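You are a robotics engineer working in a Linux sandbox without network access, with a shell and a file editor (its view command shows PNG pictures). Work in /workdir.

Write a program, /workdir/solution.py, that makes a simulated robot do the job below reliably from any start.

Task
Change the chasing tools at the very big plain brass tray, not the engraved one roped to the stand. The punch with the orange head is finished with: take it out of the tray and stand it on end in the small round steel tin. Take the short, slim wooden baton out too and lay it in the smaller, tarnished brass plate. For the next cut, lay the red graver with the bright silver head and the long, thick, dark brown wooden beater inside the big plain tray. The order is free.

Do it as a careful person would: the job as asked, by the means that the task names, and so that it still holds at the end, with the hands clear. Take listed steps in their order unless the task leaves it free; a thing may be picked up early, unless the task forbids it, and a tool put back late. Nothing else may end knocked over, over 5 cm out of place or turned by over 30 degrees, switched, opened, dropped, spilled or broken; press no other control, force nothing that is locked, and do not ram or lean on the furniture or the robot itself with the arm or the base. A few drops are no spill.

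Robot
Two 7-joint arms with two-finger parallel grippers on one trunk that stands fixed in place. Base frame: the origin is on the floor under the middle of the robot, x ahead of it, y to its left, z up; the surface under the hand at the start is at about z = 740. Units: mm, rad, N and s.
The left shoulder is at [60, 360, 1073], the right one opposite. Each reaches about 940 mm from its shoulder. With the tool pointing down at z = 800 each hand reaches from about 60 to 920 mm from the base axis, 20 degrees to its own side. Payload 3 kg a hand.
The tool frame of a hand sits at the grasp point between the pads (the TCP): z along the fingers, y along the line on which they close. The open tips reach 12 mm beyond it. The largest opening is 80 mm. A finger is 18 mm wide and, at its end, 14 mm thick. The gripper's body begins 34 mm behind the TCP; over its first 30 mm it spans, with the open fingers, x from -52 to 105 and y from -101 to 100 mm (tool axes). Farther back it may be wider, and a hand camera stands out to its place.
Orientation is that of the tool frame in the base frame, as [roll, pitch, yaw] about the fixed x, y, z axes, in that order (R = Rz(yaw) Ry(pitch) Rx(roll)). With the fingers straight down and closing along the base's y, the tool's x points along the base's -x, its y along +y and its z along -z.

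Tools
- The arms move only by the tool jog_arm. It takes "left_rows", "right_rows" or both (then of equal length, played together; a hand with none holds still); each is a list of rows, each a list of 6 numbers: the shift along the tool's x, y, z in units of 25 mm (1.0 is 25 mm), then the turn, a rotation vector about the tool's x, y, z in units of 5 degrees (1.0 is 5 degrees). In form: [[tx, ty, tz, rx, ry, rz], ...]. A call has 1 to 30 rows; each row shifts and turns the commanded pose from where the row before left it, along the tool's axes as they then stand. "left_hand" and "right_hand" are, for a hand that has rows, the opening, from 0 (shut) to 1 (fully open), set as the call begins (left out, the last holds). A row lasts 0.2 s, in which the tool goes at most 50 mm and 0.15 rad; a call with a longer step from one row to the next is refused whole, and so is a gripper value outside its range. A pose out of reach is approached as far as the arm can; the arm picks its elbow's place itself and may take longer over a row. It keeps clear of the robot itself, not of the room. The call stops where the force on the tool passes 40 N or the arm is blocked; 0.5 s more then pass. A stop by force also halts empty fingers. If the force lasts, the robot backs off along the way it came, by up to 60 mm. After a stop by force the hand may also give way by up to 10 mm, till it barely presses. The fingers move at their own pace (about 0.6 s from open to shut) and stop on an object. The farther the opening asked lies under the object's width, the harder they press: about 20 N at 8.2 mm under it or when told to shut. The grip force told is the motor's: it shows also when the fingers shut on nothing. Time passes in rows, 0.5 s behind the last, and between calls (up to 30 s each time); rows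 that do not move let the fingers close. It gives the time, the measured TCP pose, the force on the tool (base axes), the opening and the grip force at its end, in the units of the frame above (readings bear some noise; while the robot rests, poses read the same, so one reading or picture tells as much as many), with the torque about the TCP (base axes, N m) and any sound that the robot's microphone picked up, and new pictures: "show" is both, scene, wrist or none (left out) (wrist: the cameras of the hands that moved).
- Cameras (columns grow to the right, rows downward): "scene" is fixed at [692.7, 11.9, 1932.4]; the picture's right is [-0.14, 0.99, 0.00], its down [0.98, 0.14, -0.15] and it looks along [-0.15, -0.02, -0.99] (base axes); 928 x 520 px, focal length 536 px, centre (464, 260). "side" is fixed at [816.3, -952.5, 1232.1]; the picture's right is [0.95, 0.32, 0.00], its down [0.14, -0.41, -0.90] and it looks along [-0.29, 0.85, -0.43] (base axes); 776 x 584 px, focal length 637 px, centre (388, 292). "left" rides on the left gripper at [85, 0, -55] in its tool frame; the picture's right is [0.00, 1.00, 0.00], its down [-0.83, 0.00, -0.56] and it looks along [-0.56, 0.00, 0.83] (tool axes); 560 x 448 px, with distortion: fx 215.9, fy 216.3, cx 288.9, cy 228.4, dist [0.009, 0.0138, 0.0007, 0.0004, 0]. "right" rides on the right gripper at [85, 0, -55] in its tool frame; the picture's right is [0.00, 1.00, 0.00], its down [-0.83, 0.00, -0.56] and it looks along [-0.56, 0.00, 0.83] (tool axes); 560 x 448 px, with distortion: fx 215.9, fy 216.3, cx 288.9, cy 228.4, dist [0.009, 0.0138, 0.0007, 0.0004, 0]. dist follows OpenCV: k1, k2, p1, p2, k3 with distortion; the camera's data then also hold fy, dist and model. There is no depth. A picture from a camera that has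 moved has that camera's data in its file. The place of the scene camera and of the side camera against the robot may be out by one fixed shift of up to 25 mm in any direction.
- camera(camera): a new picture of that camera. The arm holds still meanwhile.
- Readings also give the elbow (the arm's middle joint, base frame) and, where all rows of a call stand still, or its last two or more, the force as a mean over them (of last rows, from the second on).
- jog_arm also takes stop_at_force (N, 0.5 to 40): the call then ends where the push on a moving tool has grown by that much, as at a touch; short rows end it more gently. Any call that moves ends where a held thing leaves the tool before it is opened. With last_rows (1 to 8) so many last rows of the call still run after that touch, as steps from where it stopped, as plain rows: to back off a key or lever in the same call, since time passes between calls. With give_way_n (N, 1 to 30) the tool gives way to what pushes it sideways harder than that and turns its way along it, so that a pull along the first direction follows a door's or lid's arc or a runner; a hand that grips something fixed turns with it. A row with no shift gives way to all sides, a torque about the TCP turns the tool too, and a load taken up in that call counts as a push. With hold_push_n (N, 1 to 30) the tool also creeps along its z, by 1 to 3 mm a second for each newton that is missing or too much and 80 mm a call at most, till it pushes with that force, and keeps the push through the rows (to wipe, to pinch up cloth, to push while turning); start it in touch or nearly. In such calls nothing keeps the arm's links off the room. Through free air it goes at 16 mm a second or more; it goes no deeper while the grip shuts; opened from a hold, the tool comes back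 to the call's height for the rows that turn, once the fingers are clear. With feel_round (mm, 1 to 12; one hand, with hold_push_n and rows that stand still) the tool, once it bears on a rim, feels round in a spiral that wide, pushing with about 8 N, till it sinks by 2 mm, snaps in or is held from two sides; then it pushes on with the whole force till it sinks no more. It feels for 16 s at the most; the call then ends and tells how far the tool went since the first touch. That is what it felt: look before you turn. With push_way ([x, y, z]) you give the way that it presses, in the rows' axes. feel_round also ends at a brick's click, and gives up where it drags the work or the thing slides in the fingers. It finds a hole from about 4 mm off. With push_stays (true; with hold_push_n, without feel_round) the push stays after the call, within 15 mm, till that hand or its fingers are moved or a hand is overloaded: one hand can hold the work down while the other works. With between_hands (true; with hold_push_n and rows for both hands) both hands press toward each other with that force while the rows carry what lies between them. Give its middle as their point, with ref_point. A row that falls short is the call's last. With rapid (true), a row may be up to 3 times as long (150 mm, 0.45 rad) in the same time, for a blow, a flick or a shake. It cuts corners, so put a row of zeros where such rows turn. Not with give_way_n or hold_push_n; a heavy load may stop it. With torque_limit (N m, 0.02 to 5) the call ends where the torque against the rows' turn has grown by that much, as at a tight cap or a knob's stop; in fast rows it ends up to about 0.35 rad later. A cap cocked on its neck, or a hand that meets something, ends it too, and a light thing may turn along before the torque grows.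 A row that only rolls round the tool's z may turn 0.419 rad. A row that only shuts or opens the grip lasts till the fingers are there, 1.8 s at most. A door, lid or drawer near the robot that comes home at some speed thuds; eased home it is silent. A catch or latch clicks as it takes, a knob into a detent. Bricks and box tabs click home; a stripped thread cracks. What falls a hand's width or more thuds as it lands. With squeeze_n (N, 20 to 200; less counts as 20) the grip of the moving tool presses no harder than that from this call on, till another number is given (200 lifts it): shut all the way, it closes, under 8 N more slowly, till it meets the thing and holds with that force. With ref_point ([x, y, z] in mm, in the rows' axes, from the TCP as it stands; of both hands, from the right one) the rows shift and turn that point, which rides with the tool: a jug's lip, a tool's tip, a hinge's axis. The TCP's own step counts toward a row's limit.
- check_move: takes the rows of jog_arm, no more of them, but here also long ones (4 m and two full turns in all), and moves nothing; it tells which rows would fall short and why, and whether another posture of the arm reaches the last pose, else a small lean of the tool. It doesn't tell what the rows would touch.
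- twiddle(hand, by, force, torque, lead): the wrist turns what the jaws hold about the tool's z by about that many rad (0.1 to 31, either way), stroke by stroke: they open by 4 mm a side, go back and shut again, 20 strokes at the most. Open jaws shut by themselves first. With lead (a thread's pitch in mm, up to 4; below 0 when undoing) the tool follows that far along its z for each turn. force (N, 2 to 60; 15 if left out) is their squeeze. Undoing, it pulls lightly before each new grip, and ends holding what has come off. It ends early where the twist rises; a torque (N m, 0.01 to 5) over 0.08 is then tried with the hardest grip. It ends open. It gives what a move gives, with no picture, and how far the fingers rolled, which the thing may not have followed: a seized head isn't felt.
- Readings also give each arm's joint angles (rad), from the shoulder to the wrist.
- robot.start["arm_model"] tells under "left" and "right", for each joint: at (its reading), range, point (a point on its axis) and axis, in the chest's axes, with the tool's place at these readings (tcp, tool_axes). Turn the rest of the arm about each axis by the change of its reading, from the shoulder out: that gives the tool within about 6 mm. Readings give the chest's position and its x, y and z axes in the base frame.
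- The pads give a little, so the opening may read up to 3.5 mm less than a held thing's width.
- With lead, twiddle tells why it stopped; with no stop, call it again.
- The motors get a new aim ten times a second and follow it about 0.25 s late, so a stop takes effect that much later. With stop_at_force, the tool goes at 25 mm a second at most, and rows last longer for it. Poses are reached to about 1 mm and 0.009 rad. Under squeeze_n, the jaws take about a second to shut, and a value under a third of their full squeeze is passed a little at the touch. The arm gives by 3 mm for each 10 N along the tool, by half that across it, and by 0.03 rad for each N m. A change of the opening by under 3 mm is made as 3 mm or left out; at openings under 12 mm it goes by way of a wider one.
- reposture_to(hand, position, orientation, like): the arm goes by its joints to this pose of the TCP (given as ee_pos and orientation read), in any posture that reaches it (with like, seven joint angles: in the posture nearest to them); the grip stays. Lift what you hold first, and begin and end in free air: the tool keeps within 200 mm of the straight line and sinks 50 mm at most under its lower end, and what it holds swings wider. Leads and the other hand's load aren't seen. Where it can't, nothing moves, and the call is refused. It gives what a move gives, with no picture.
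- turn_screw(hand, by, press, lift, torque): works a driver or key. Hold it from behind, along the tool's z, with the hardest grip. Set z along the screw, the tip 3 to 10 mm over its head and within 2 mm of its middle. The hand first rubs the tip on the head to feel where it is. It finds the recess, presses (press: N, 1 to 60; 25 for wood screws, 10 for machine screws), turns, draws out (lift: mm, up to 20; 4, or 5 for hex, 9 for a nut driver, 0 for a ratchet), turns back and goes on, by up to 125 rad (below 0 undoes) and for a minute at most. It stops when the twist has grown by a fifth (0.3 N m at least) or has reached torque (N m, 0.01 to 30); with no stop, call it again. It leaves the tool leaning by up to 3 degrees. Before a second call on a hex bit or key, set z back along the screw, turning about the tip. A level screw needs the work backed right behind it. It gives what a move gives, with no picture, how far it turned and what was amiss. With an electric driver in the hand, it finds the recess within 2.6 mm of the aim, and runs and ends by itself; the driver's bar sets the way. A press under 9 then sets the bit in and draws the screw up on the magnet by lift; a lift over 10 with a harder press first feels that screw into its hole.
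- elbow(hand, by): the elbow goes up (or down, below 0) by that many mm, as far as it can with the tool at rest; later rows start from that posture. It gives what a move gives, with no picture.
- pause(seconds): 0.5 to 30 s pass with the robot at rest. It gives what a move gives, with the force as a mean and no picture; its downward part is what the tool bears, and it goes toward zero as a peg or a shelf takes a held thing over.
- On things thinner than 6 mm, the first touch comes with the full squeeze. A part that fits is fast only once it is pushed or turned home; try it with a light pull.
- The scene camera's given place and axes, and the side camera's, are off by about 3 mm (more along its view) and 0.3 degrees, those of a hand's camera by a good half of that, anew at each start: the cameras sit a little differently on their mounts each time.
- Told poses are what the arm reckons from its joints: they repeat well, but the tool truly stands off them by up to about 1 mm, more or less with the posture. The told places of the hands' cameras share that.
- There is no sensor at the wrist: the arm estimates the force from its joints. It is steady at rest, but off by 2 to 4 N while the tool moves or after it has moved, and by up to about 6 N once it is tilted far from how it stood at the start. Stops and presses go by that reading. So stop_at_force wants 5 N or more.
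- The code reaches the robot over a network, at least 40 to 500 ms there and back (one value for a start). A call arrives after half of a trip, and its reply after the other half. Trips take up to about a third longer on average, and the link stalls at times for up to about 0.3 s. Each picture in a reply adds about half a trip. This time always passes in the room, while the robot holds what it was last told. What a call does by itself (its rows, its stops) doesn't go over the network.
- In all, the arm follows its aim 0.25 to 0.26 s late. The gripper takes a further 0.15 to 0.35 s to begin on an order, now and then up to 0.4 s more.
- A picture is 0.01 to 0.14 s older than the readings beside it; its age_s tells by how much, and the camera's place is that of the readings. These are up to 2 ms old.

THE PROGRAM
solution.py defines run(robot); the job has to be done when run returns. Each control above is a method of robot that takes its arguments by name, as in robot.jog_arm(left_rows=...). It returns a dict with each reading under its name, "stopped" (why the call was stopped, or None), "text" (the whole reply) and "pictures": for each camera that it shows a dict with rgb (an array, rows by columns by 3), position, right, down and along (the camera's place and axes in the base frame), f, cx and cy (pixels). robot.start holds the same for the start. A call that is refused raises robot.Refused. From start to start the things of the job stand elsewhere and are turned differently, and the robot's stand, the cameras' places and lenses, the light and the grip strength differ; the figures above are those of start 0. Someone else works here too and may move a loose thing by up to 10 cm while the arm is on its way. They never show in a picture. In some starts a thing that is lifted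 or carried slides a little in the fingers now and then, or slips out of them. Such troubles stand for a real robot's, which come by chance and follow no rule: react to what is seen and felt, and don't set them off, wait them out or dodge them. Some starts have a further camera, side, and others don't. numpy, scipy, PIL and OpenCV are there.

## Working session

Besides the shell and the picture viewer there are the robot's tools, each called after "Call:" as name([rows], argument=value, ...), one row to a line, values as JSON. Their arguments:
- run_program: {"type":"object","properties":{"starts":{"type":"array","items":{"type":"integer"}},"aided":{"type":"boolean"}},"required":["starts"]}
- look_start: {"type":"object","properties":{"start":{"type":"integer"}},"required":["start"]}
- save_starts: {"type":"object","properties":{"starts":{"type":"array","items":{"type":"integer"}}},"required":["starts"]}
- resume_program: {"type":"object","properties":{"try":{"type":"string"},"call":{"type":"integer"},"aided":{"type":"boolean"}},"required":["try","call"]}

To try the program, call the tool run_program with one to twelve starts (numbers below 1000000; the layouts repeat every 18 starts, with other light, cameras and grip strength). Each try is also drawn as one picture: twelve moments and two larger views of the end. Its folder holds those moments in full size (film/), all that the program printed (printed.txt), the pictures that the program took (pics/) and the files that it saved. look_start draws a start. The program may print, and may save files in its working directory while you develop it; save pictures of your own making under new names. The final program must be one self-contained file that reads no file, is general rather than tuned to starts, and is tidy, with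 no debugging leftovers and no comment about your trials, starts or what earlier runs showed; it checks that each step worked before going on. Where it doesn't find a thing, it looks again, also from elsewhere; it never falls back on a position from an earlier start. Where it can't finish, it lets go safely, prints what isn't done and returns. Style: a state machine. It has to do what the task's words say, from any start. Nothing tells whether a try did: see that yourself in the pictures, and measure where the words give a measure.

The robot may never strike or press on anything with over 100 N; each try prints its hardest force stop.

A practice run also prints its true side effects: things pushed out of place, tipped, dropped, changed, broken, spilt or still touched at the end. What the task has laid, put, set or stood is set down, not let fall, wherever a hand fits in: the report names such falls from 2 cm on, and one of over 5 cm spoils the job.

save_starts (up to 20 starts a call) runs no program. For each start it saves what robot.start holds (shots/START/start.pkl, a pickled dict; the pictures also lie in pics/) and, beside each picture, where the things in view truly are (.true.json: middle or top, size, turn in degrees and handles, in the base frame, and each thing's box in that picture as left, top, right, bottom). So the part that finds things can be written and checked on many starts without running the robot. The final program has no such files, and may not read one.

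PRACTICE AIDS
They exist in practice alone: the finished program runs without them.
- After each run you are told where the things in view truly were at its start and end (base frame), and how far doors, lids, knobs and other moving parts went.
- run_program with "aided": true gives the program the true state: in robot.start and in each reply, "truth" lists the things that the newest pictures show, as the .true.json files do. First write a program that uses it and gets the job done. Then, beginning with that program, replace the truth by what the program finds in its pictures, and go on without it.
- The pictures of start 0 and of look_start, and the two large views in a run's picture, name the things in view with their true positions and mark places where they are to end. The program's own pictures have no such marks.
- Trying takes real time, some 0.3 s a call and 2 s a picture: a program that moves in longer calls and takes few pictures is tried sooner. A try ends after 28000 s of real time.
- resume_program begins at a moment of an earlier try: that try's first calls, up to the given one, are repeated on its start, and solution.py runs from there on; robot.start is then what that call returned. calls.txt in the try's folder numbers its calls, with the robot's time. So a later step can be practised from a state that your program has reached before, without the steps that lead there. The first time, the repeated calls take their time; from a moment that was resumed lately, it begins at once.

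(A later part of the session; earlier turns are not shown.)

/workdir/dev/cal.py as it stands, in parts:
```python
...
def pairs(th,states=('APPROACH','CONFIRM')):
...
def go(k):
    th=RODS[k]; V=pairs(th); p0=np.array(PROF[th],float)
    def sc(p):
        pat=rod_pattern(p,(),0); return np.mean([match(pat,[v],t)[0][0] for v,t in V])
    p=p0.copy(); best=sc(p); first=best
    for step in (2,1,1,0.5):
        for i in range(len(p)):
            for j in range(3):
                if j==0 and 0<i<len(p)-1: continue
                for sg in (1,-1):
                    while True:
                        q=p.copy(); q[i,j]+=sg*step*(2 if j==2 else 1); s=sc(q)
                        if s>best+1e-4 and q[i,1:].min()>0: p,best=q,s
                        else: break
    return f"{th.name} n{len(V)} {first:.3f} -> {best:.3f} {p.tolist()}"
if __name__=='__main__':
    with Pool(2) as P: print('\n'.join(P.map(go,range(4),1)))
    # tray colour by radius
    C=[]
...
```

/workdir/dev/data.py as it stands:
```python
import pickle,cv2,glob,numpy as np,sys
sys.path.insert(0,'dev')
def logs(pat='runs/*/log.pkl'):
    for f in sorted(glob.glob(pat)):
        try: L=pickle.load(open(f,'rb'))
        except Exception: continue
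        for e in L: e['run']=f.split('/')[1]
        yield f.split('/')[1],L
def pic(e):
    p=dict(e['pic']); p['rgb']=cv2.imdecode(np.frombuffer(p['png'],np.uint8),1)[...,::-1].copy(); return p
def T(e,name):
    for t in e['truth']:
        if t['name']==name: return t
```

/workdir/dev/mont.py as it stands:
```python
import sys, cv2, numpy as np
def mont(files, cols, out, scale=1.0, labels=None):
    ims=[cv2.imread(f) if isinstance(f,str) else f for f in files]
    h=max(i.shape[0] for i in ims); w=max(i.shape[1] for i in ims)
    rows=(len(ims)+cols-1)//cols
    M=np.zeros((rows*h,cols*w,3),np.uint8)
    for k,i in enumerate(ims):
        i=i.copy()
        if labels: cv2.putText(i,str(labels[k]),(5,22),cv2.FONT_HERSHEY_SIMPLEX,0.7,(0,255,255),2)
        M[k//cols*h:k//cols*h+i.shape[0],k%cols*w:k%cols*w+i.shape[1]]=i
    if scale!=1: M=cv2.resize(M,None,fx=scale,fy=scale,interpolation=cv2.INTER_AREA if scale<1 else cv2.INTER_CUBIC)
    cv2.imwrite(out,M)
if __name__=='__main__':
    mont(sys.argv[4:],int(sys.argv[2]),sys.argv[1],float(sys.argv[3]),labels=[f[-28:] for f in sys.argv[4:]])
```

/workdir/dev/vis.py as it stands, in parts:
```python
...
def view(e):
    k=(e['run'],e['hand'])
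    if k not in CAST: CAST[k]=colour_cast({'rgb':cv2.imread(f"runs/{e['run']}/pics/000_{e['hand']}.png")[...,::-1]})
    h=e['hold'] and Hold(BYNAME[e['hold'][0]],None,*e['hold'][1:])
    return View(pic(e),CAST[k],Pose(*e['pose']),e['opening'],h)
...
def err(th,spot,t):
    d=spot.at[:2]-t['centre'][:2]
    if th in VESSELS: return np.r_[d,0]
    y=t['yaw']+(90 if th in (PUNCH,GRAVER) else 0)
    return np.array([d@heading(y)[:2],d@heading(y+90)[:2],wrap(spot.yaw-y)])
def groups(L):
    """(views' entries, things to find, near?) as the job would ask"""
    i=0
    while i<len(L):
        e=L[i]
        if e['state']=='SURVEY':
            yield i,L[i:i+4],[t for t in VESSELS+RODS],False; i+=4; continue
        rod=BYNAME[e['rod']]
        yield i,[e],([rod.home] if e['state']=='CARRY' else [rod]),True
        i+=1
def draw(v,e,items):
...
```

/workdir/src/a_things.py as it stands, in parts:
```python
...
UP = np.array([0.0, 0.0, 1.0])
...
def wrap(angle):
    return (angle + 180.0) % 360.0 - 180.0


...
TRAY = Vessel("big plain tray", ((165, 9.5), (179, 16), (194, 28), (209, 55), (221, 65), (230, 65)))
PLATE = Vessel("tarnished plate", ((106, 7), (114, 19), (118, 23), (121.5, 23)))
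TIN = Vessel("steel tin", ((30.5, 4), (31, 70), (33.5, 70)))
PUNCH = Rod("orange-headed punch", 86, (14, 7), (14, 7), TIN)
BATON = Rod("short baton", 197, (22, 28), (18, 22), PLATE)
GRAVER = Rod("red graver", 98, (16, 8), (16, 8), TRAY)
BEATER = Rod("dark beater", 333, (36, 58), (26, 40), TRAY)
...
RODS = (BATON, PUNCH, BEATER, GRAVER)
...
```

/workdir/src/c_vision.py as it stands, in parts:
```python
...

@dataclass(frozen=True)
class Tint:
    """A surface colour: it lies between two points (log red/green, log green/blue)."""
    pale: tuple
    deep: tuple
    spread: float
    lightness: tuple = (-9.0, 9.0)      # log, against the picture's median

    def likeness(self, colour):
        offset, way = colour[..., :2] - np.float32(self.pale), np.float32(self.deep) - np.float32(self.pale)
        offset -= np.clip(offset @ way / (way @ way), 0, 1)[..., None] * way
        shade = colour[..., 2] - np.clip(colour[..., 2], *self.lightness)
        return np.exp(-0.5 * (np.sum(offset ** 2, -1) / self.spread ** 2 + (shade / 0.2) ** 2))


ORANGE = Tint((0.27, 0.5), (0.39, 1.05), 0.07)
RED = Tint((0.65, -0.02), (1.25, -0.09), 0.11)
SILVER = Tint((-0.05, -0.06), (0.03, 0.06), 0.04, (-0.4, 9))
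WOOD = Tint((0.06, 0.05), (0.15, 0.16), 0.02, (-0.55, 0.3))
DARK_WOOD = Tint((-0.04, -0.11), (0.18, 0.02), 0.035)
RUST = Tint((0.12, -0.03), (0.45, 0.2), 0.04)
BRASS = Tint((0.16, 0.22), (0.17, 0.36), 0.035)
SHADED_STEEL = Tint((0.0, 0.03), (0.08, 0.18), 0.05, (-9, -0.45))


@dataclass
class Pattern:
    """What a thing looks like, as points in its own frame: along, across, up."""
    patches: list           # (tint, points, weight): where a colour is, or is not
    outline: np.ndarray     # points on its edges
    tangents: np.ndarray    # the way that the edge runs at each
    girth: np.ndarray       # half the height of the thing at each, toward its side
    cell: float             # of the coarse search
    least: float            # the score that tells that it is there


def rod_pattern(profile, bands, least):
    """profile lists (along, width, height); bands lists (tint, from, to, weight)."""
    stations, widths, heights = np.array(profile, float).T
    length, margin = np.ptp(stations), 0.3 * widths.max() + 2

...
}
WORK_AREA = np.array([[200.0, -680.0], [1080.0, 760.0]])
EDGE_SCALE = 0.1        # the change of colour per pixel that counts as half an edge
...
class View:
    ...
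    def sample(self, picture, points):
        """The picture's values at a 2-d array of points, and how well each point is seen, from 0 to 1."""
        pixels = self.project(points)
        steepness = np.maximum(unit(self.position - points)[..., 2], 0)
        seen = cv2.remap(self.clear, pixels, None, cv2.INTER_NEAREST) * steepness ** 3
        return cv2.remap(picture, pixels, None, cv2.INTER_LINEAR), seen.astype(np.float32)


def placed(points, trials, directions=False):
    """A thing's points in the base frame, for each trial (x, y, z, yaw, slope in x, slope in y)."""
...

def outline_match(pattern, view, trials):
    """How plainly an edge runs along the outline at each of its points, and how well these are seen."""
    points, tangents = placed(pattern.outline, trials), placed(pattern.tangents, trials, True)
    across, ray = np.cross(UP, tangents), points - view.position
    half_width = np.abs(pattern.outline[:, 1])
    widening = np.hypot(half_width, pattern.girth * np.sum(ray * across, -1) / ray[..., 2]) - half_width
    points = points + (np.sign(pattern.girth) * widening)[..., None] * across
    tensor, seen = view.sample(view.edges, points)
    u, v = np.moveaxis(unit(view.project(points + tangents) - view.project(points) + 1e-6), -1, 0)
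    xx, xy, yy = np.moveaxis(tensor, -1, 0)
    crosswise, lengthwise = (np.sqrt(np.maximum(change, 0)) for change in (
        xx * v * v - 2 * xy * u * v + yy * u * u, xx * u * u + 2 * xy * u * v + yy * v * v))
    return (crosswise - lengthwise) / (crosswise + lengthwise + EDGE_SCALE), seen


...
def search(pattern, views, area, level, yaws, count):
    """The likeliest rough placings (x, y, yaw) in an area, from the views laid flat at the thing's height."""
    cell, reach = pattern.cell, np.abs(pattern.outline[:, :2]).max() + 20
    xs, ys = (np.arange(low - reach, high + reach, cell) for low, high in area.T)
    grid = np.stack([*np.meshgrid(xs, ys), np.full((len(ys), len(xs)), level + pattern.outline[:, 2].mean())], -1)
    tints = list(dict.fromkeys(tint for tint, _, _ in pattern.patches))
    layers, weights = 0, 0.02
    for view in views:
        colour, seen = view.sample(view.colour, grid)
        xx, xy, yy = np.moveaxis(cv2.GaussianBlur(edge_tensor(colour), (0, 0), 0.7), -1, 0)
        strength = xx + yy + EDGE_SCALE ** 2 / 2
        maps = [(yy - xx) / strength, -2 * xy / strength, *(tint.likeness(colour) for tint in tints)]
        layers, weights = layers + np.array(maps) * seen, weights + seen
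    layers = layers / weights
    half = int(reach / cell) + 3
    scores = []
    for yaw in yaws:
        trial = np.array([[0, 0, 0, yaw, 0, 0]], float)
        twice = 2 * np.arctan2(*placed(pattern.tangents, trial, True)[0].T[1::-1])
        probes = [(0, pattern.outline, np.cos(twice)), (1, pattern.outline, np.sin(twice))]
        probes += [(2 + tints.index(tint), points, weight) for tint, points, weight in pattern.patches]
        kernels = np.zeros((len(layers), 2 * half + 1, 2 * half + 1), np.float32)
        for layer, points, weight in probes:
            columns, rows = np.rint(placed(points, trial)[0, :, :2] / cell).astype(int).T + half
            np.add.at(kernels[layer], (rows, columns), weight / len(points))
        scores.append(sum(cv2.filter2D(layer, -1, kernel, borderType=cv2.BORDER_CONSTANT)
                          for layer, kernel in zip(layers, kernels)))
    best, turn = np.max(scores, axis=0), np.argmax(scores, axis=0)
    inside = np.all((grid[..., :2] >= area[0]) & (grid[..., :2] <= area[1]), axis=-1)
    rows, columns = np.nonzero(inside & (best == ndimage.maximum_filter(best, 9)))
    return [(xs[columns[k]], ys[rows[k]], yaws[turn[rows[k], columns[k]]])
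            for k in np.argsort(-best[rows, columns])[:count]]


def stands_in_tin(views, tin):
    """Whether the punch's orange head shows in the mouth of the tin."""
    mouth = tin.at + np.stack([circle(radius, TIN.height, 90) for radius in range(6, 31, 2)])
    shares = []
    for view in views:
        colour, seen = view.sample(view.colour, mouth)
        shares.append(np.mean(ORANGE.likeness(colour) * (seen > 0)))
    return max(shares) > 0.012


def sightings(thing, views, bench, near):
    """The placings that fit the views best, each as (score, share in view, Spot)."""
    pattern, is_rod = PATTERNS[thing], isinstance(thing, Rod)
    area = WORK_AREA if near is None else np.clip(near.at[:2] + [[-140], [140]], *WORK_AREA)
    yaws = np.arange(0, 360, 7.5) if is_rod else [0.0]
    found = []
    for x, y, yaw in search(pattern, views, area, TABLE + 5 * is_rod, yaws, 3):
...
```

```bash
cd /workdir && python3 - <<'EOF'
import re
s=open('src/c_vision.py').read()
a=s.index('@dataclass\nclass Pattern'); b=s.index('WORK_AREA =')
s=s[:a]+'''@dataclass
class Pattern:
    """What a thing looks like, as points in its own frame: along, across, up."""
    patches: list           # (tint, points, weight): where a colour is, or is not
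    outline: np.ndarray     # points on its edges
    normals: np.ndarray     # the way outward at each
    girth: np.ndarray       # half the thing's height at each
    roundness: float        # of its section, from 0 (square) to 1
    cell: float             # of the coarse search
    least: float            # the score that tells that it is there


def rod_pattern(profile, roundness, bands, least):
    """profile lists (along, width, height); bands lists (tint, from, to, weight)."""
    stations, widths, heights = np.array(profile, float).T
    length, margin = np.ptp(stations), 0.3 * widths.max() + 2

    def points(along, across, beyond, up):
        along, across = (grid.ravel() for grid in np.meshgrid(along, across))
        across = across * np.interp(along, stations, widths) / 2 + np.sign(across) * beyond
        return np.c_[along, across, up * np.interp(along, stations, heights)]

    patches = []
    for tint, first, last, weight in bands:
        inside = points(np.linspace(first + 1, last - 1, 14), (-0.6, 0, 0.6), 0, 0.8)
        past = points(np.array([first - margin, last + margin]), (-0.6, -0.2, 0.2, 0.6), 0, 0.5)
        beside = points(np.linspace(first, last, 12), (-1, 1), margin, 0.5)
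        patches += [(tint, inside, weight)] + [(tint, np.vstack([past, beside]), -weight)] * (tint is not SILVER)
    sides = points(np.linspace(stations[0] + length / 40, stations[-1] - length / 40, 20), (-1, 1), 0, 0.5)
    blunt = [end for end, width in zip(stations[[0, -1]], widths[[0, -1]]) if width > 5]
    ends = points(np.array(blunt), np.linspace(-0.6, 0.6, 7), 0, 0.5)
    outline, normals = np.vstack([sides, ends]), np.sign(np.vstack([sides * [0, 1, 0], ends * [1, 0, 0]]))
    return Pattern(patches, outline, normals, outline[:, 2], roundness, length / 45, least)


def circle(radius, height, count):
    angles = np.linspace(0, 2 * np.pi, count, endpoint=False)
    return np.c_[radius * np.cos(angles), radius * np.sin(angles), np.full(count, float(height))]


def vessel_pattern(rim, patches, cell, least):
    """rim is the (radius, height) of its plainest edge; patches lists (tint, radii, height, weight)."""
    patches = [(tint, np.vstack([circle(radius, height, 36) for radius in radii]), weight)
               for tint, radii, height, weight in patches]
    return Pattern(patches, circle(*rim, 90), circle(1, 0, 90), np.zeros(90), 0.0, cell, least)


PATTERNS = {
    TRAY: vessel_pattern((226, 64), ((GOLD, (220,), 64, 0.5), (GOLD, (204, 236), 64, -0.5)), 4.0, 0.0),
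    PLATE: vessel_pattern((119, 19), ((BRASS, (35, 65, 90), 7, 0.5), (BRASS, (138,), 0, -0.5)), 3.5, 0.0),
    TIN: vessel_pattern((31.6, 70.5), ((SHADED_STEEL, (12, 24), 70, 0.4),), 2.0, 0.0),
    PUNCH: rod_pattern(((-43, 14, 14), (0, 10.5, 12), (20, 7.5, 11), (32, 3, 10)), 1.0,
                       ((ORANGE, -43, 0, 0.6), (RED, 0, 28, 0.4)), 0.0),
    GRAVER: rod_pattern(((-49, 15, 15), (-24, 14, 14), (28, 9, 11), (39, 2, 9)), 1.0,
                        ((SILVER, -49, -24, 0.3), (RED, -24, 34, 0.8)), 0.0),
    BATON: rod_pattern(((-98, 21, 18), (0, 26, 20), (98, 28, 22)), 0.4, ((WOOD, -98, 98, 1.0),), 0.0),
    BEATER: rod_pattern(((-166, 34, 26), (-60, 37, 30), (0, 44, 33), (60, 52, 36), (166, 60, 40)), 0.4,
                        ((DARK_WOOD, -140, 50, 0.65), (RUST, 75, 166, 0.35)), 0.0),
}
'''+s[b:]
s=s.replace("SHADED_STEEL =","GOLD = Tint((0.24, 0.42), (0.33, 0.62), 0.06)\nSHADED_STEEL =",1)
a=s.index('def outline_match'); b=s.index('    tensor, seen = view.sample(view.edges')
s=s[:a]+'''def outline_match(pattern, view, trials):
    """How plainly an edge runs along the outline at each of its points, and how well these are seen."""
    points, normals = placed(pattern.outline, trials), placed(pattern.normals, trials, True)
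    tangents, ray = np.cross(UP, normals), points - view.position
    slant = np.abs(np.sum(ray * normals, -1) / ray[..., 2])
    widening = (1 - pattern.roundness) * slant + pattern.roundness * (np.hypot(1, slant) - 1)
    points = points + (pattern.girth * widening)[..., None] * normals
'''+s[b:]
a=s.index('    half = int(reach / cell) + 3'); b=s.index('def stands_in_tin')
s=s[:a]+'''    inside = np.all((grid[..., :2] >= area[0]) & (grid[..., :2] <= area[1]), axis=-1)
    if len(yaws) > 1:
        inside &= ndimage.maximum_filter(layers[2:].max(0), 5) > 0.4
    seeds, scores = np.flatnonzero(inside), []
    for yaw in yaws:
        trial = np.array([[0, 0, 0, yaw, 0, 0]], float)
        twice = 2 * np.arctan2(*placed(pattern.normals, trial, True)[0].T[1::-1])
        probes = [(0, pattern.outline, np.cos(twice)), (1, pattern.outline, np.sin(twice))]
        probes += [(2 + tints.index(tint), points, np.full(len(points), weight))
                   for tint, points, weight in pattern.patches]
        scores.append(0)
        for layer, points, weight in probes:
            offsets = np.rint(placed(points, trial)[0, :, :2] / cell).astype(int) @ [1, len(xs)]
            scores[-1] += layers[layer].take(seeds[:, None] + offsets) @ np.float32(weight / len(points))
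    best = np.full(inside.shape, -9.0)
    best.flat[seeds] = np.max(scores, axis=0)
    peaks = np.flatnonzero((best == ndimage.maximum_filter(best, 9)).flat[seeds])
    return [(*grid.reshape(-1, 3)[seeds[k], :2], yaws[np.argmax([score[k] for score in scores])])
            for k in sorted(peaks, key=lambda k: -best.flat[seeds[k]])[:count]]


'''+s[b:]
s=s.replace("maps = [(yy - xx) / strength, -2 * xy / strength,","maps = [(xx - yy) / strength, 2 * xy / strength,")
s=s.replace("cell, reach = pattern.cell, np.abs(pattern.outline[:, :2]).max() + 20","cell, reach = pattern.cell, np.abs(pattern.outline[:, :2]).max() + 40")
open('src/c_vision.py','w').write(s)
s=open('dev/cal.py').read()
s=s.replace("pat=rod_pattern(p,(),0)","pat=rod_pattern(p,RD,(),0)").replace("th=RODS[k]; V","th=RODS[k%4]; RD=(0.3,0.7)[k//4] if th in (BATON,BEATER) else (1,0.7)[k//4]; V").replace('range(4),1','range(8),1').replace("{th.name} n","{th.name} {RD} n")
s=s[:s.index('    # tray colour')]
open('dev/cal.py','w').write(s)
EOF
python3 dev/cal.py
cat > dev/ov.py <<'EOF'
from cal import *
from mont import mont
ims=[]
for th in (BATON,BEATER,PUNCH,GRAVER):
    for v,t in pairs(th)[1:5:3]:
        pat=PATTERNS[th]; L=th.length/2+20; res=2*L/700
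        a,b=np.meshgrid(np.arange(-L,L,res)[:700],np.arange(-100,100)*res)
        P=placed(np.c_[a.ravel(),b.ravel(),np.full(a.size,th.heights[1]*0.7)],t)[0].reshape(*a.shape,3)
        c,_=v.sample(v.colour,P); g=c[...,2]; im=np.clip(np.exp(np.dstack([g-c[...,1],g,g+c[...,0]]))*110,0,255).astype('u1')
        for x in np.arange(-200,200,10 if L<100 else 20): 
            cv2.line(im,(int((x+L)/res),0),(int((x+L)/res),8),(0,255,0)); cv2.putText(im,str(x),(int((x+L)/res)-10,20),0,0.35,(0,255,0))
        for q in pat.outline: cv2.circle(im,(int((q[0]+L)/res),int(q[1]/res+100)),1,(0,255,255),-1)
        ims.append(im)
mont(ims,2,'v/m.png')
EOF
python3 dev/ov.py
```

```text
short baton 0.3 n18 0.295 -> 0.307 [[-98.0, 19.0, 22.0], [0.0, 25.0, 26.0], [98.0, 22.0, 22.0]]
orange-headed punch 1 n13 0.495 -> 0.535 [[-40.0, 12.5, 24.0], [0.0, 11.5, 6.0], [20.0, 9.5, 15.0], [25.5, 5.0, 10.0]]
dark beater 0.3 n18 0.399 -> 0.454 [[-168.5, 34.5, 26.0], [-60.0, 35.0, 30.0], [0.0, 41.5, 38.0], [60.0, 50.0, 36.0], [169.0, 56.0, 41.0]]
red graver 1 n18 0.414 -> 0.643 [[-20.5, 5.0, 13.0], [-24.0, 14.5, 10.0], [28.0, 9.5, 11.0], [28.0, 2.0, 9.0]]
short baton 0.7 n18 0.282 -> 0.309 [[-98.0, 19.0, 28.0], [0.0, 27.0, 20.0], [100.0, 23.0, 22.0]]
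orange-headed punch 0.7 n13 0.500 -> 0.544 [[-40.0, 12.0, 22.0], [0.0, 11.5, 6.0], [20.0, 9.5, 11.0], [26.0, 5.0, 6.0]]
dark beater 0.7 n18 0.394 -> 0.453 [[-172.5, 35.0, 24.0], [-60.0, 36.5, 38.0], [0.0, 43.0, 38.0], [60.0, 50.0, 47.0], [172.0, 57.0, 41.0]]
red graver 0.7 n18 0.427 -> 0.658 [[-20.5, 5.0, 13.0], [-24.0, 14.0, 11.0], [28.0, 9.5, 11.0], [15.0, 2.0, 9.0]]
```

View /workdir/v/m.png

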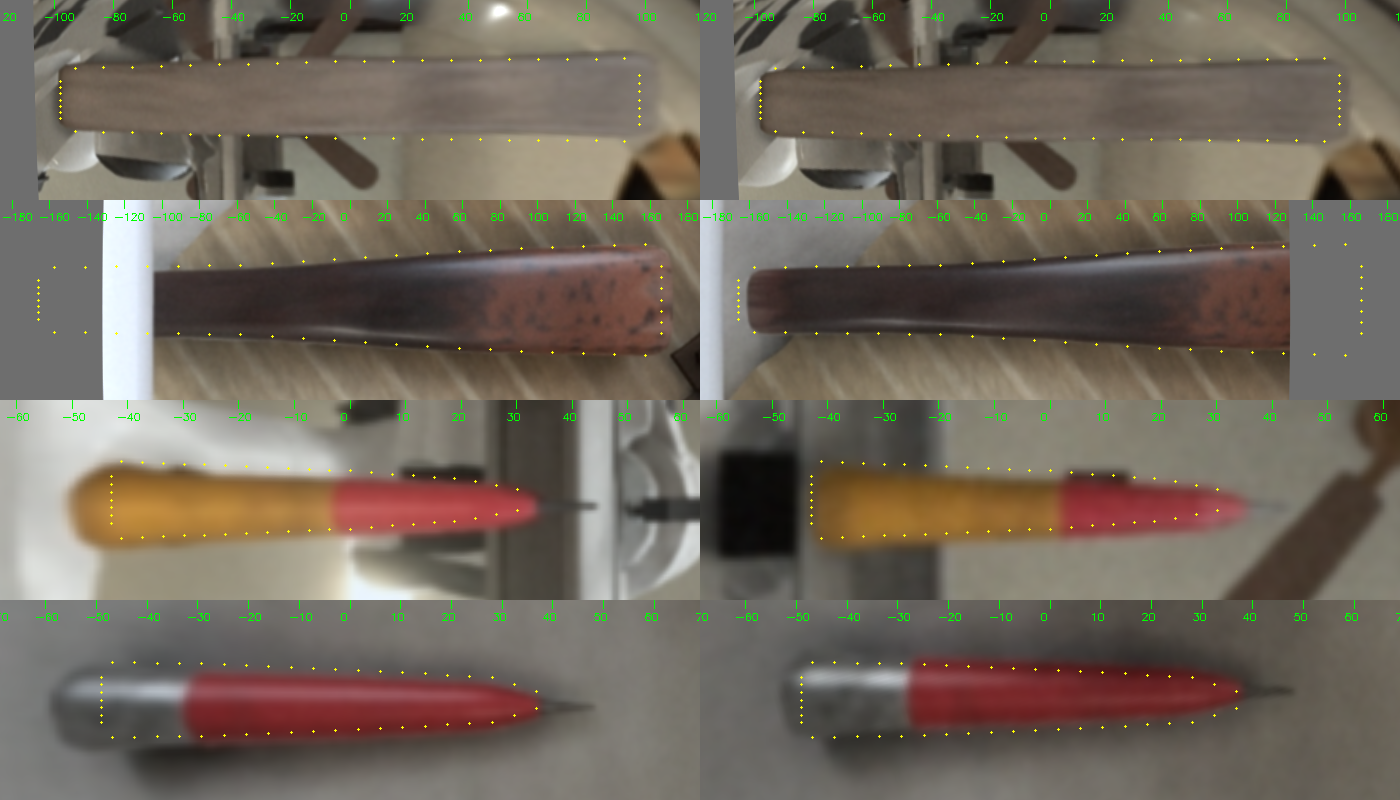

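```bash
cd /workdir && python3 - <<'EOF'
s=open('src/c_vision.py').read()
s=s.replace("((-98, 21, 18), (0, 26, 20), (98, 28, 22)), 0.4,","((-98, 21, 21), (0, 25.5, 22), (98, 21, 21)), 0.3,")
s=s.replace("((-166, 34, 26), (-60, 37, 30), (0, 44, 33), (60, 52, 36), (166, 60, 40)), 0.4,","((-168, 34, 26), (-60, 35, 30), (0, 42, 36), (60, 50, 37), (168, 57, 40)), 0.3,")
s=s.replace("((SILVER, -49, -24, 0.3), (RED, -24, 34, 0.8))","((SILVER, -49, -25, 0.3), (RED, -25, 33, 0.8))")
open('src/c_vision.py','w').write(s)
s=open('dev/vis.py').read()
s=s.replace("wrap(spot.yaw-y)])","wrap(2*(spot.yaw-y))/2 if th is BATON else wrap(spot.yaw-y)])")
s=s.replace("""        yield i,[e],([rod.home] if e['state']=='CARRY' else [rod]),True
""","""        yield i,[e],([rod.home] if e['state']=='CARRY' else [rod]),True
""")
open('dev/vis.py','w').write(s)
EOF
time python3 dev/vis.py '012*'
```

```text
plain tray CARRY n 12 bad 0 err [-1.   0.8  0. ] sd [1.9 1.8 0. ] max [4.2 4.2 0. ] sc 0.84/0.87 sh 0.19 oth 0.27 flipgap 0.84 t 0.3 x [3.3 0. ][0. 0.]
plain tray SURVE n 12 bad 0 err [-0.4 -0.1  0. ] sd [0.9 0.9 0. ] max [2.2 1.5 0. ] sc 0.99/1.05 sh 0.98 oth 0.31 flipgap 0.99 t 1.9 x [ 2.7 -0.1][0.5 0.9]
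ark beater APPRO n 12 bad 0 err [ 3.6 -1.2  0.4] sd [3.7 0.9 0.5] max [8.8 2.3 1.2] sc 1.05/1.18 sh 0.72 oth 0.42 flipgap 0.35 t 0.3 x [0.6 0. ][3.4 0. ]
ark beater CONFI n  6 bad 0 err [1.7 0.3 0.2] sd [4.4 1.9 0.3] max [11.3  3.4  0.6] sc 1.07/1.17 sh 0.87 oth 0.75 flipgap 0.38 t 0.5 x [9.7 0. ][0.2 0. ]
ark beater SURVE n 12 bad 0 err [ 1.2  0.2 -0.2] sd [1.6 1.9 0.7] max [3.4 3.4 1.5] sc 1.06/1.16 sh 1.00 oth 0.76 flipgap 0.34 t 2.2 x [7.8 0. ][2.9 0. ]
aded punch APPRO n 12 bad 0 err [ 1.9  0.2 -0.1] sd [1.1 1.5 0.3] max [3.6 2.6 0.7] sc 1.04/1.51 sh 1.00 oth 0.94 flipgap 0.62 t 0.5 x [7. 0.][0.1 0. ]
aded punch CONFI n  1 bad 0 err [-0.9  0.7  0.6] sd [0. 0. 0.] max [0.9 0.7 0.6] sc 1.36/1.36 sh 1.00 oth 0.97 flipgap 0.98 t 0.5 x [5.8 0. ][0. 0.]
aded punch SURVE n  7 bad 0 err [-0.8 -1.5 -0.2] sd [1.1 1.2 0.9] max [2.3 2.9 1.7] sc 1.16/1.35 sh 1.00 oth 0.81 flipgap 0.81 t 5.3 x [6.8 0. ][0.4 0. ]
d punch up CONFI n  5 bad 0 err [0. 0. 0.] sd [0. 0. 0.] max [0. 0. 0.] sc 1.00/1.00 sh 1.00 oth 0.00 flipgap 1.00 t 0.0 x [0. 0.][0. 0.]
d punch up SURVE n  5 bad 0 err [0. 0. 0.] sd [0. 0. 0.] max [0. 0. 0.] sc 1.00/1.00 sh 1.00 oth 0.00 flipgap 1.00 t 0.0 x [0. 0.][0. 0.]
red graver APPRO n 12 bad 0 err [-0.2  0.4 -0.9] sd [0.8 1.2 0.3] max [1.8 2.  1.6] sc 1.45/1.51 sh 1.00 oth 0.66 flipgap 0.17 t 1.9 x [2.6 0. ][2.4 0. ]
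red graver CONFI n  6 bad 0 err [-0.8  0.5 -2.5] sd [0.6 1.1 3.5] max [1.8 2.3 9.3] sc 1.44/1.50 sh 1.00 oth 0.68 flipgap 0.16 t 1.2 x [11.6  0. ][0.5 0. ]
red graver SURVE n 12 bad 0 err [-1.2  0.3 -1.4] sd [1.9 1.6 2.9] max [ 5.8  2.9 10.1] sc 1.04/1.32 sh 1.00 oth 0.85 flipgap 0.17 t 19.0 x [6. 0.][5.8 0. ]
hort baton APPRO n 12 bad 0 err [0.4 0.8 0. ] sd [2.5 1.7 0.4] max [8.  3.3 0.9] sc 1.11/1.21 sh 0.80 oth 0.91 flipgap 0.00 t 0.4 x [9.6 0. ][0.1 0. ]
hort baton CONFI n  6 bad 0 err [1.7 1.2 0.1] sd [1.8 1.7 0.4] max [4.7 3.3 0.8] sc 1.40/1.42 sh 0.83 oth 0.46 flipgap 0.00 t 0.4 x [7. 0.][0. 0.]
hort baton SURVE n 12 bad 0 err [-0.4  0.4  0.1] sd [1.1 1.6 0.5] max [2.7 3.8 1.2] sc 1.16/1.27 sh 1.00 oth 0.73 flipgap 0.00 t 2.6 x [8.2 0. ][1.2 0. ]
steel tin  CARRY n  6 bad 0 err [ 1.1 -2.1  0. ] sd [1.9 1.8 0. ] max [4.1 5.8 0. ] sc 0.78/1.00 sh 0.57 oth 0.53 flipgap 0.78 t 0.3 x [0. 0.][0. 0.]
steel tin  SURVE n 12 bad 0 err [-0.6 -0.2  0. ] sd [0.9 1.4 0. ] max [2.  2.2 0. ] sc 0.73/0.88 sh 1.00 oth 0.54 flipgap 0.73 t 3.9 x [0. 0.][0. 0.]
shed plate CARRY n  6 bad 0 err [0.9 1.1 0. ] sd [3.  3.3 0. ] max [6.7 5.9 0. ] sc 0.81/0.84 sh 0.58 oth 0.25 flipgap 0.81 t 0.3 x [0. 0.][0. 0.]
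shed plate SURVE n 12 bad 0 err [-0.4 -1.8  0. ] sd [0.5 1.6 0. ] max [1.2 4.2 0. ] sc 1.03/1.07 sh 1.00 oth 0.41 flipgap 1.03 t 2.1 x [0. 0.][0. 0.]
real	4m3.122s
user	6m42.361s
sys	1m14.550s
```

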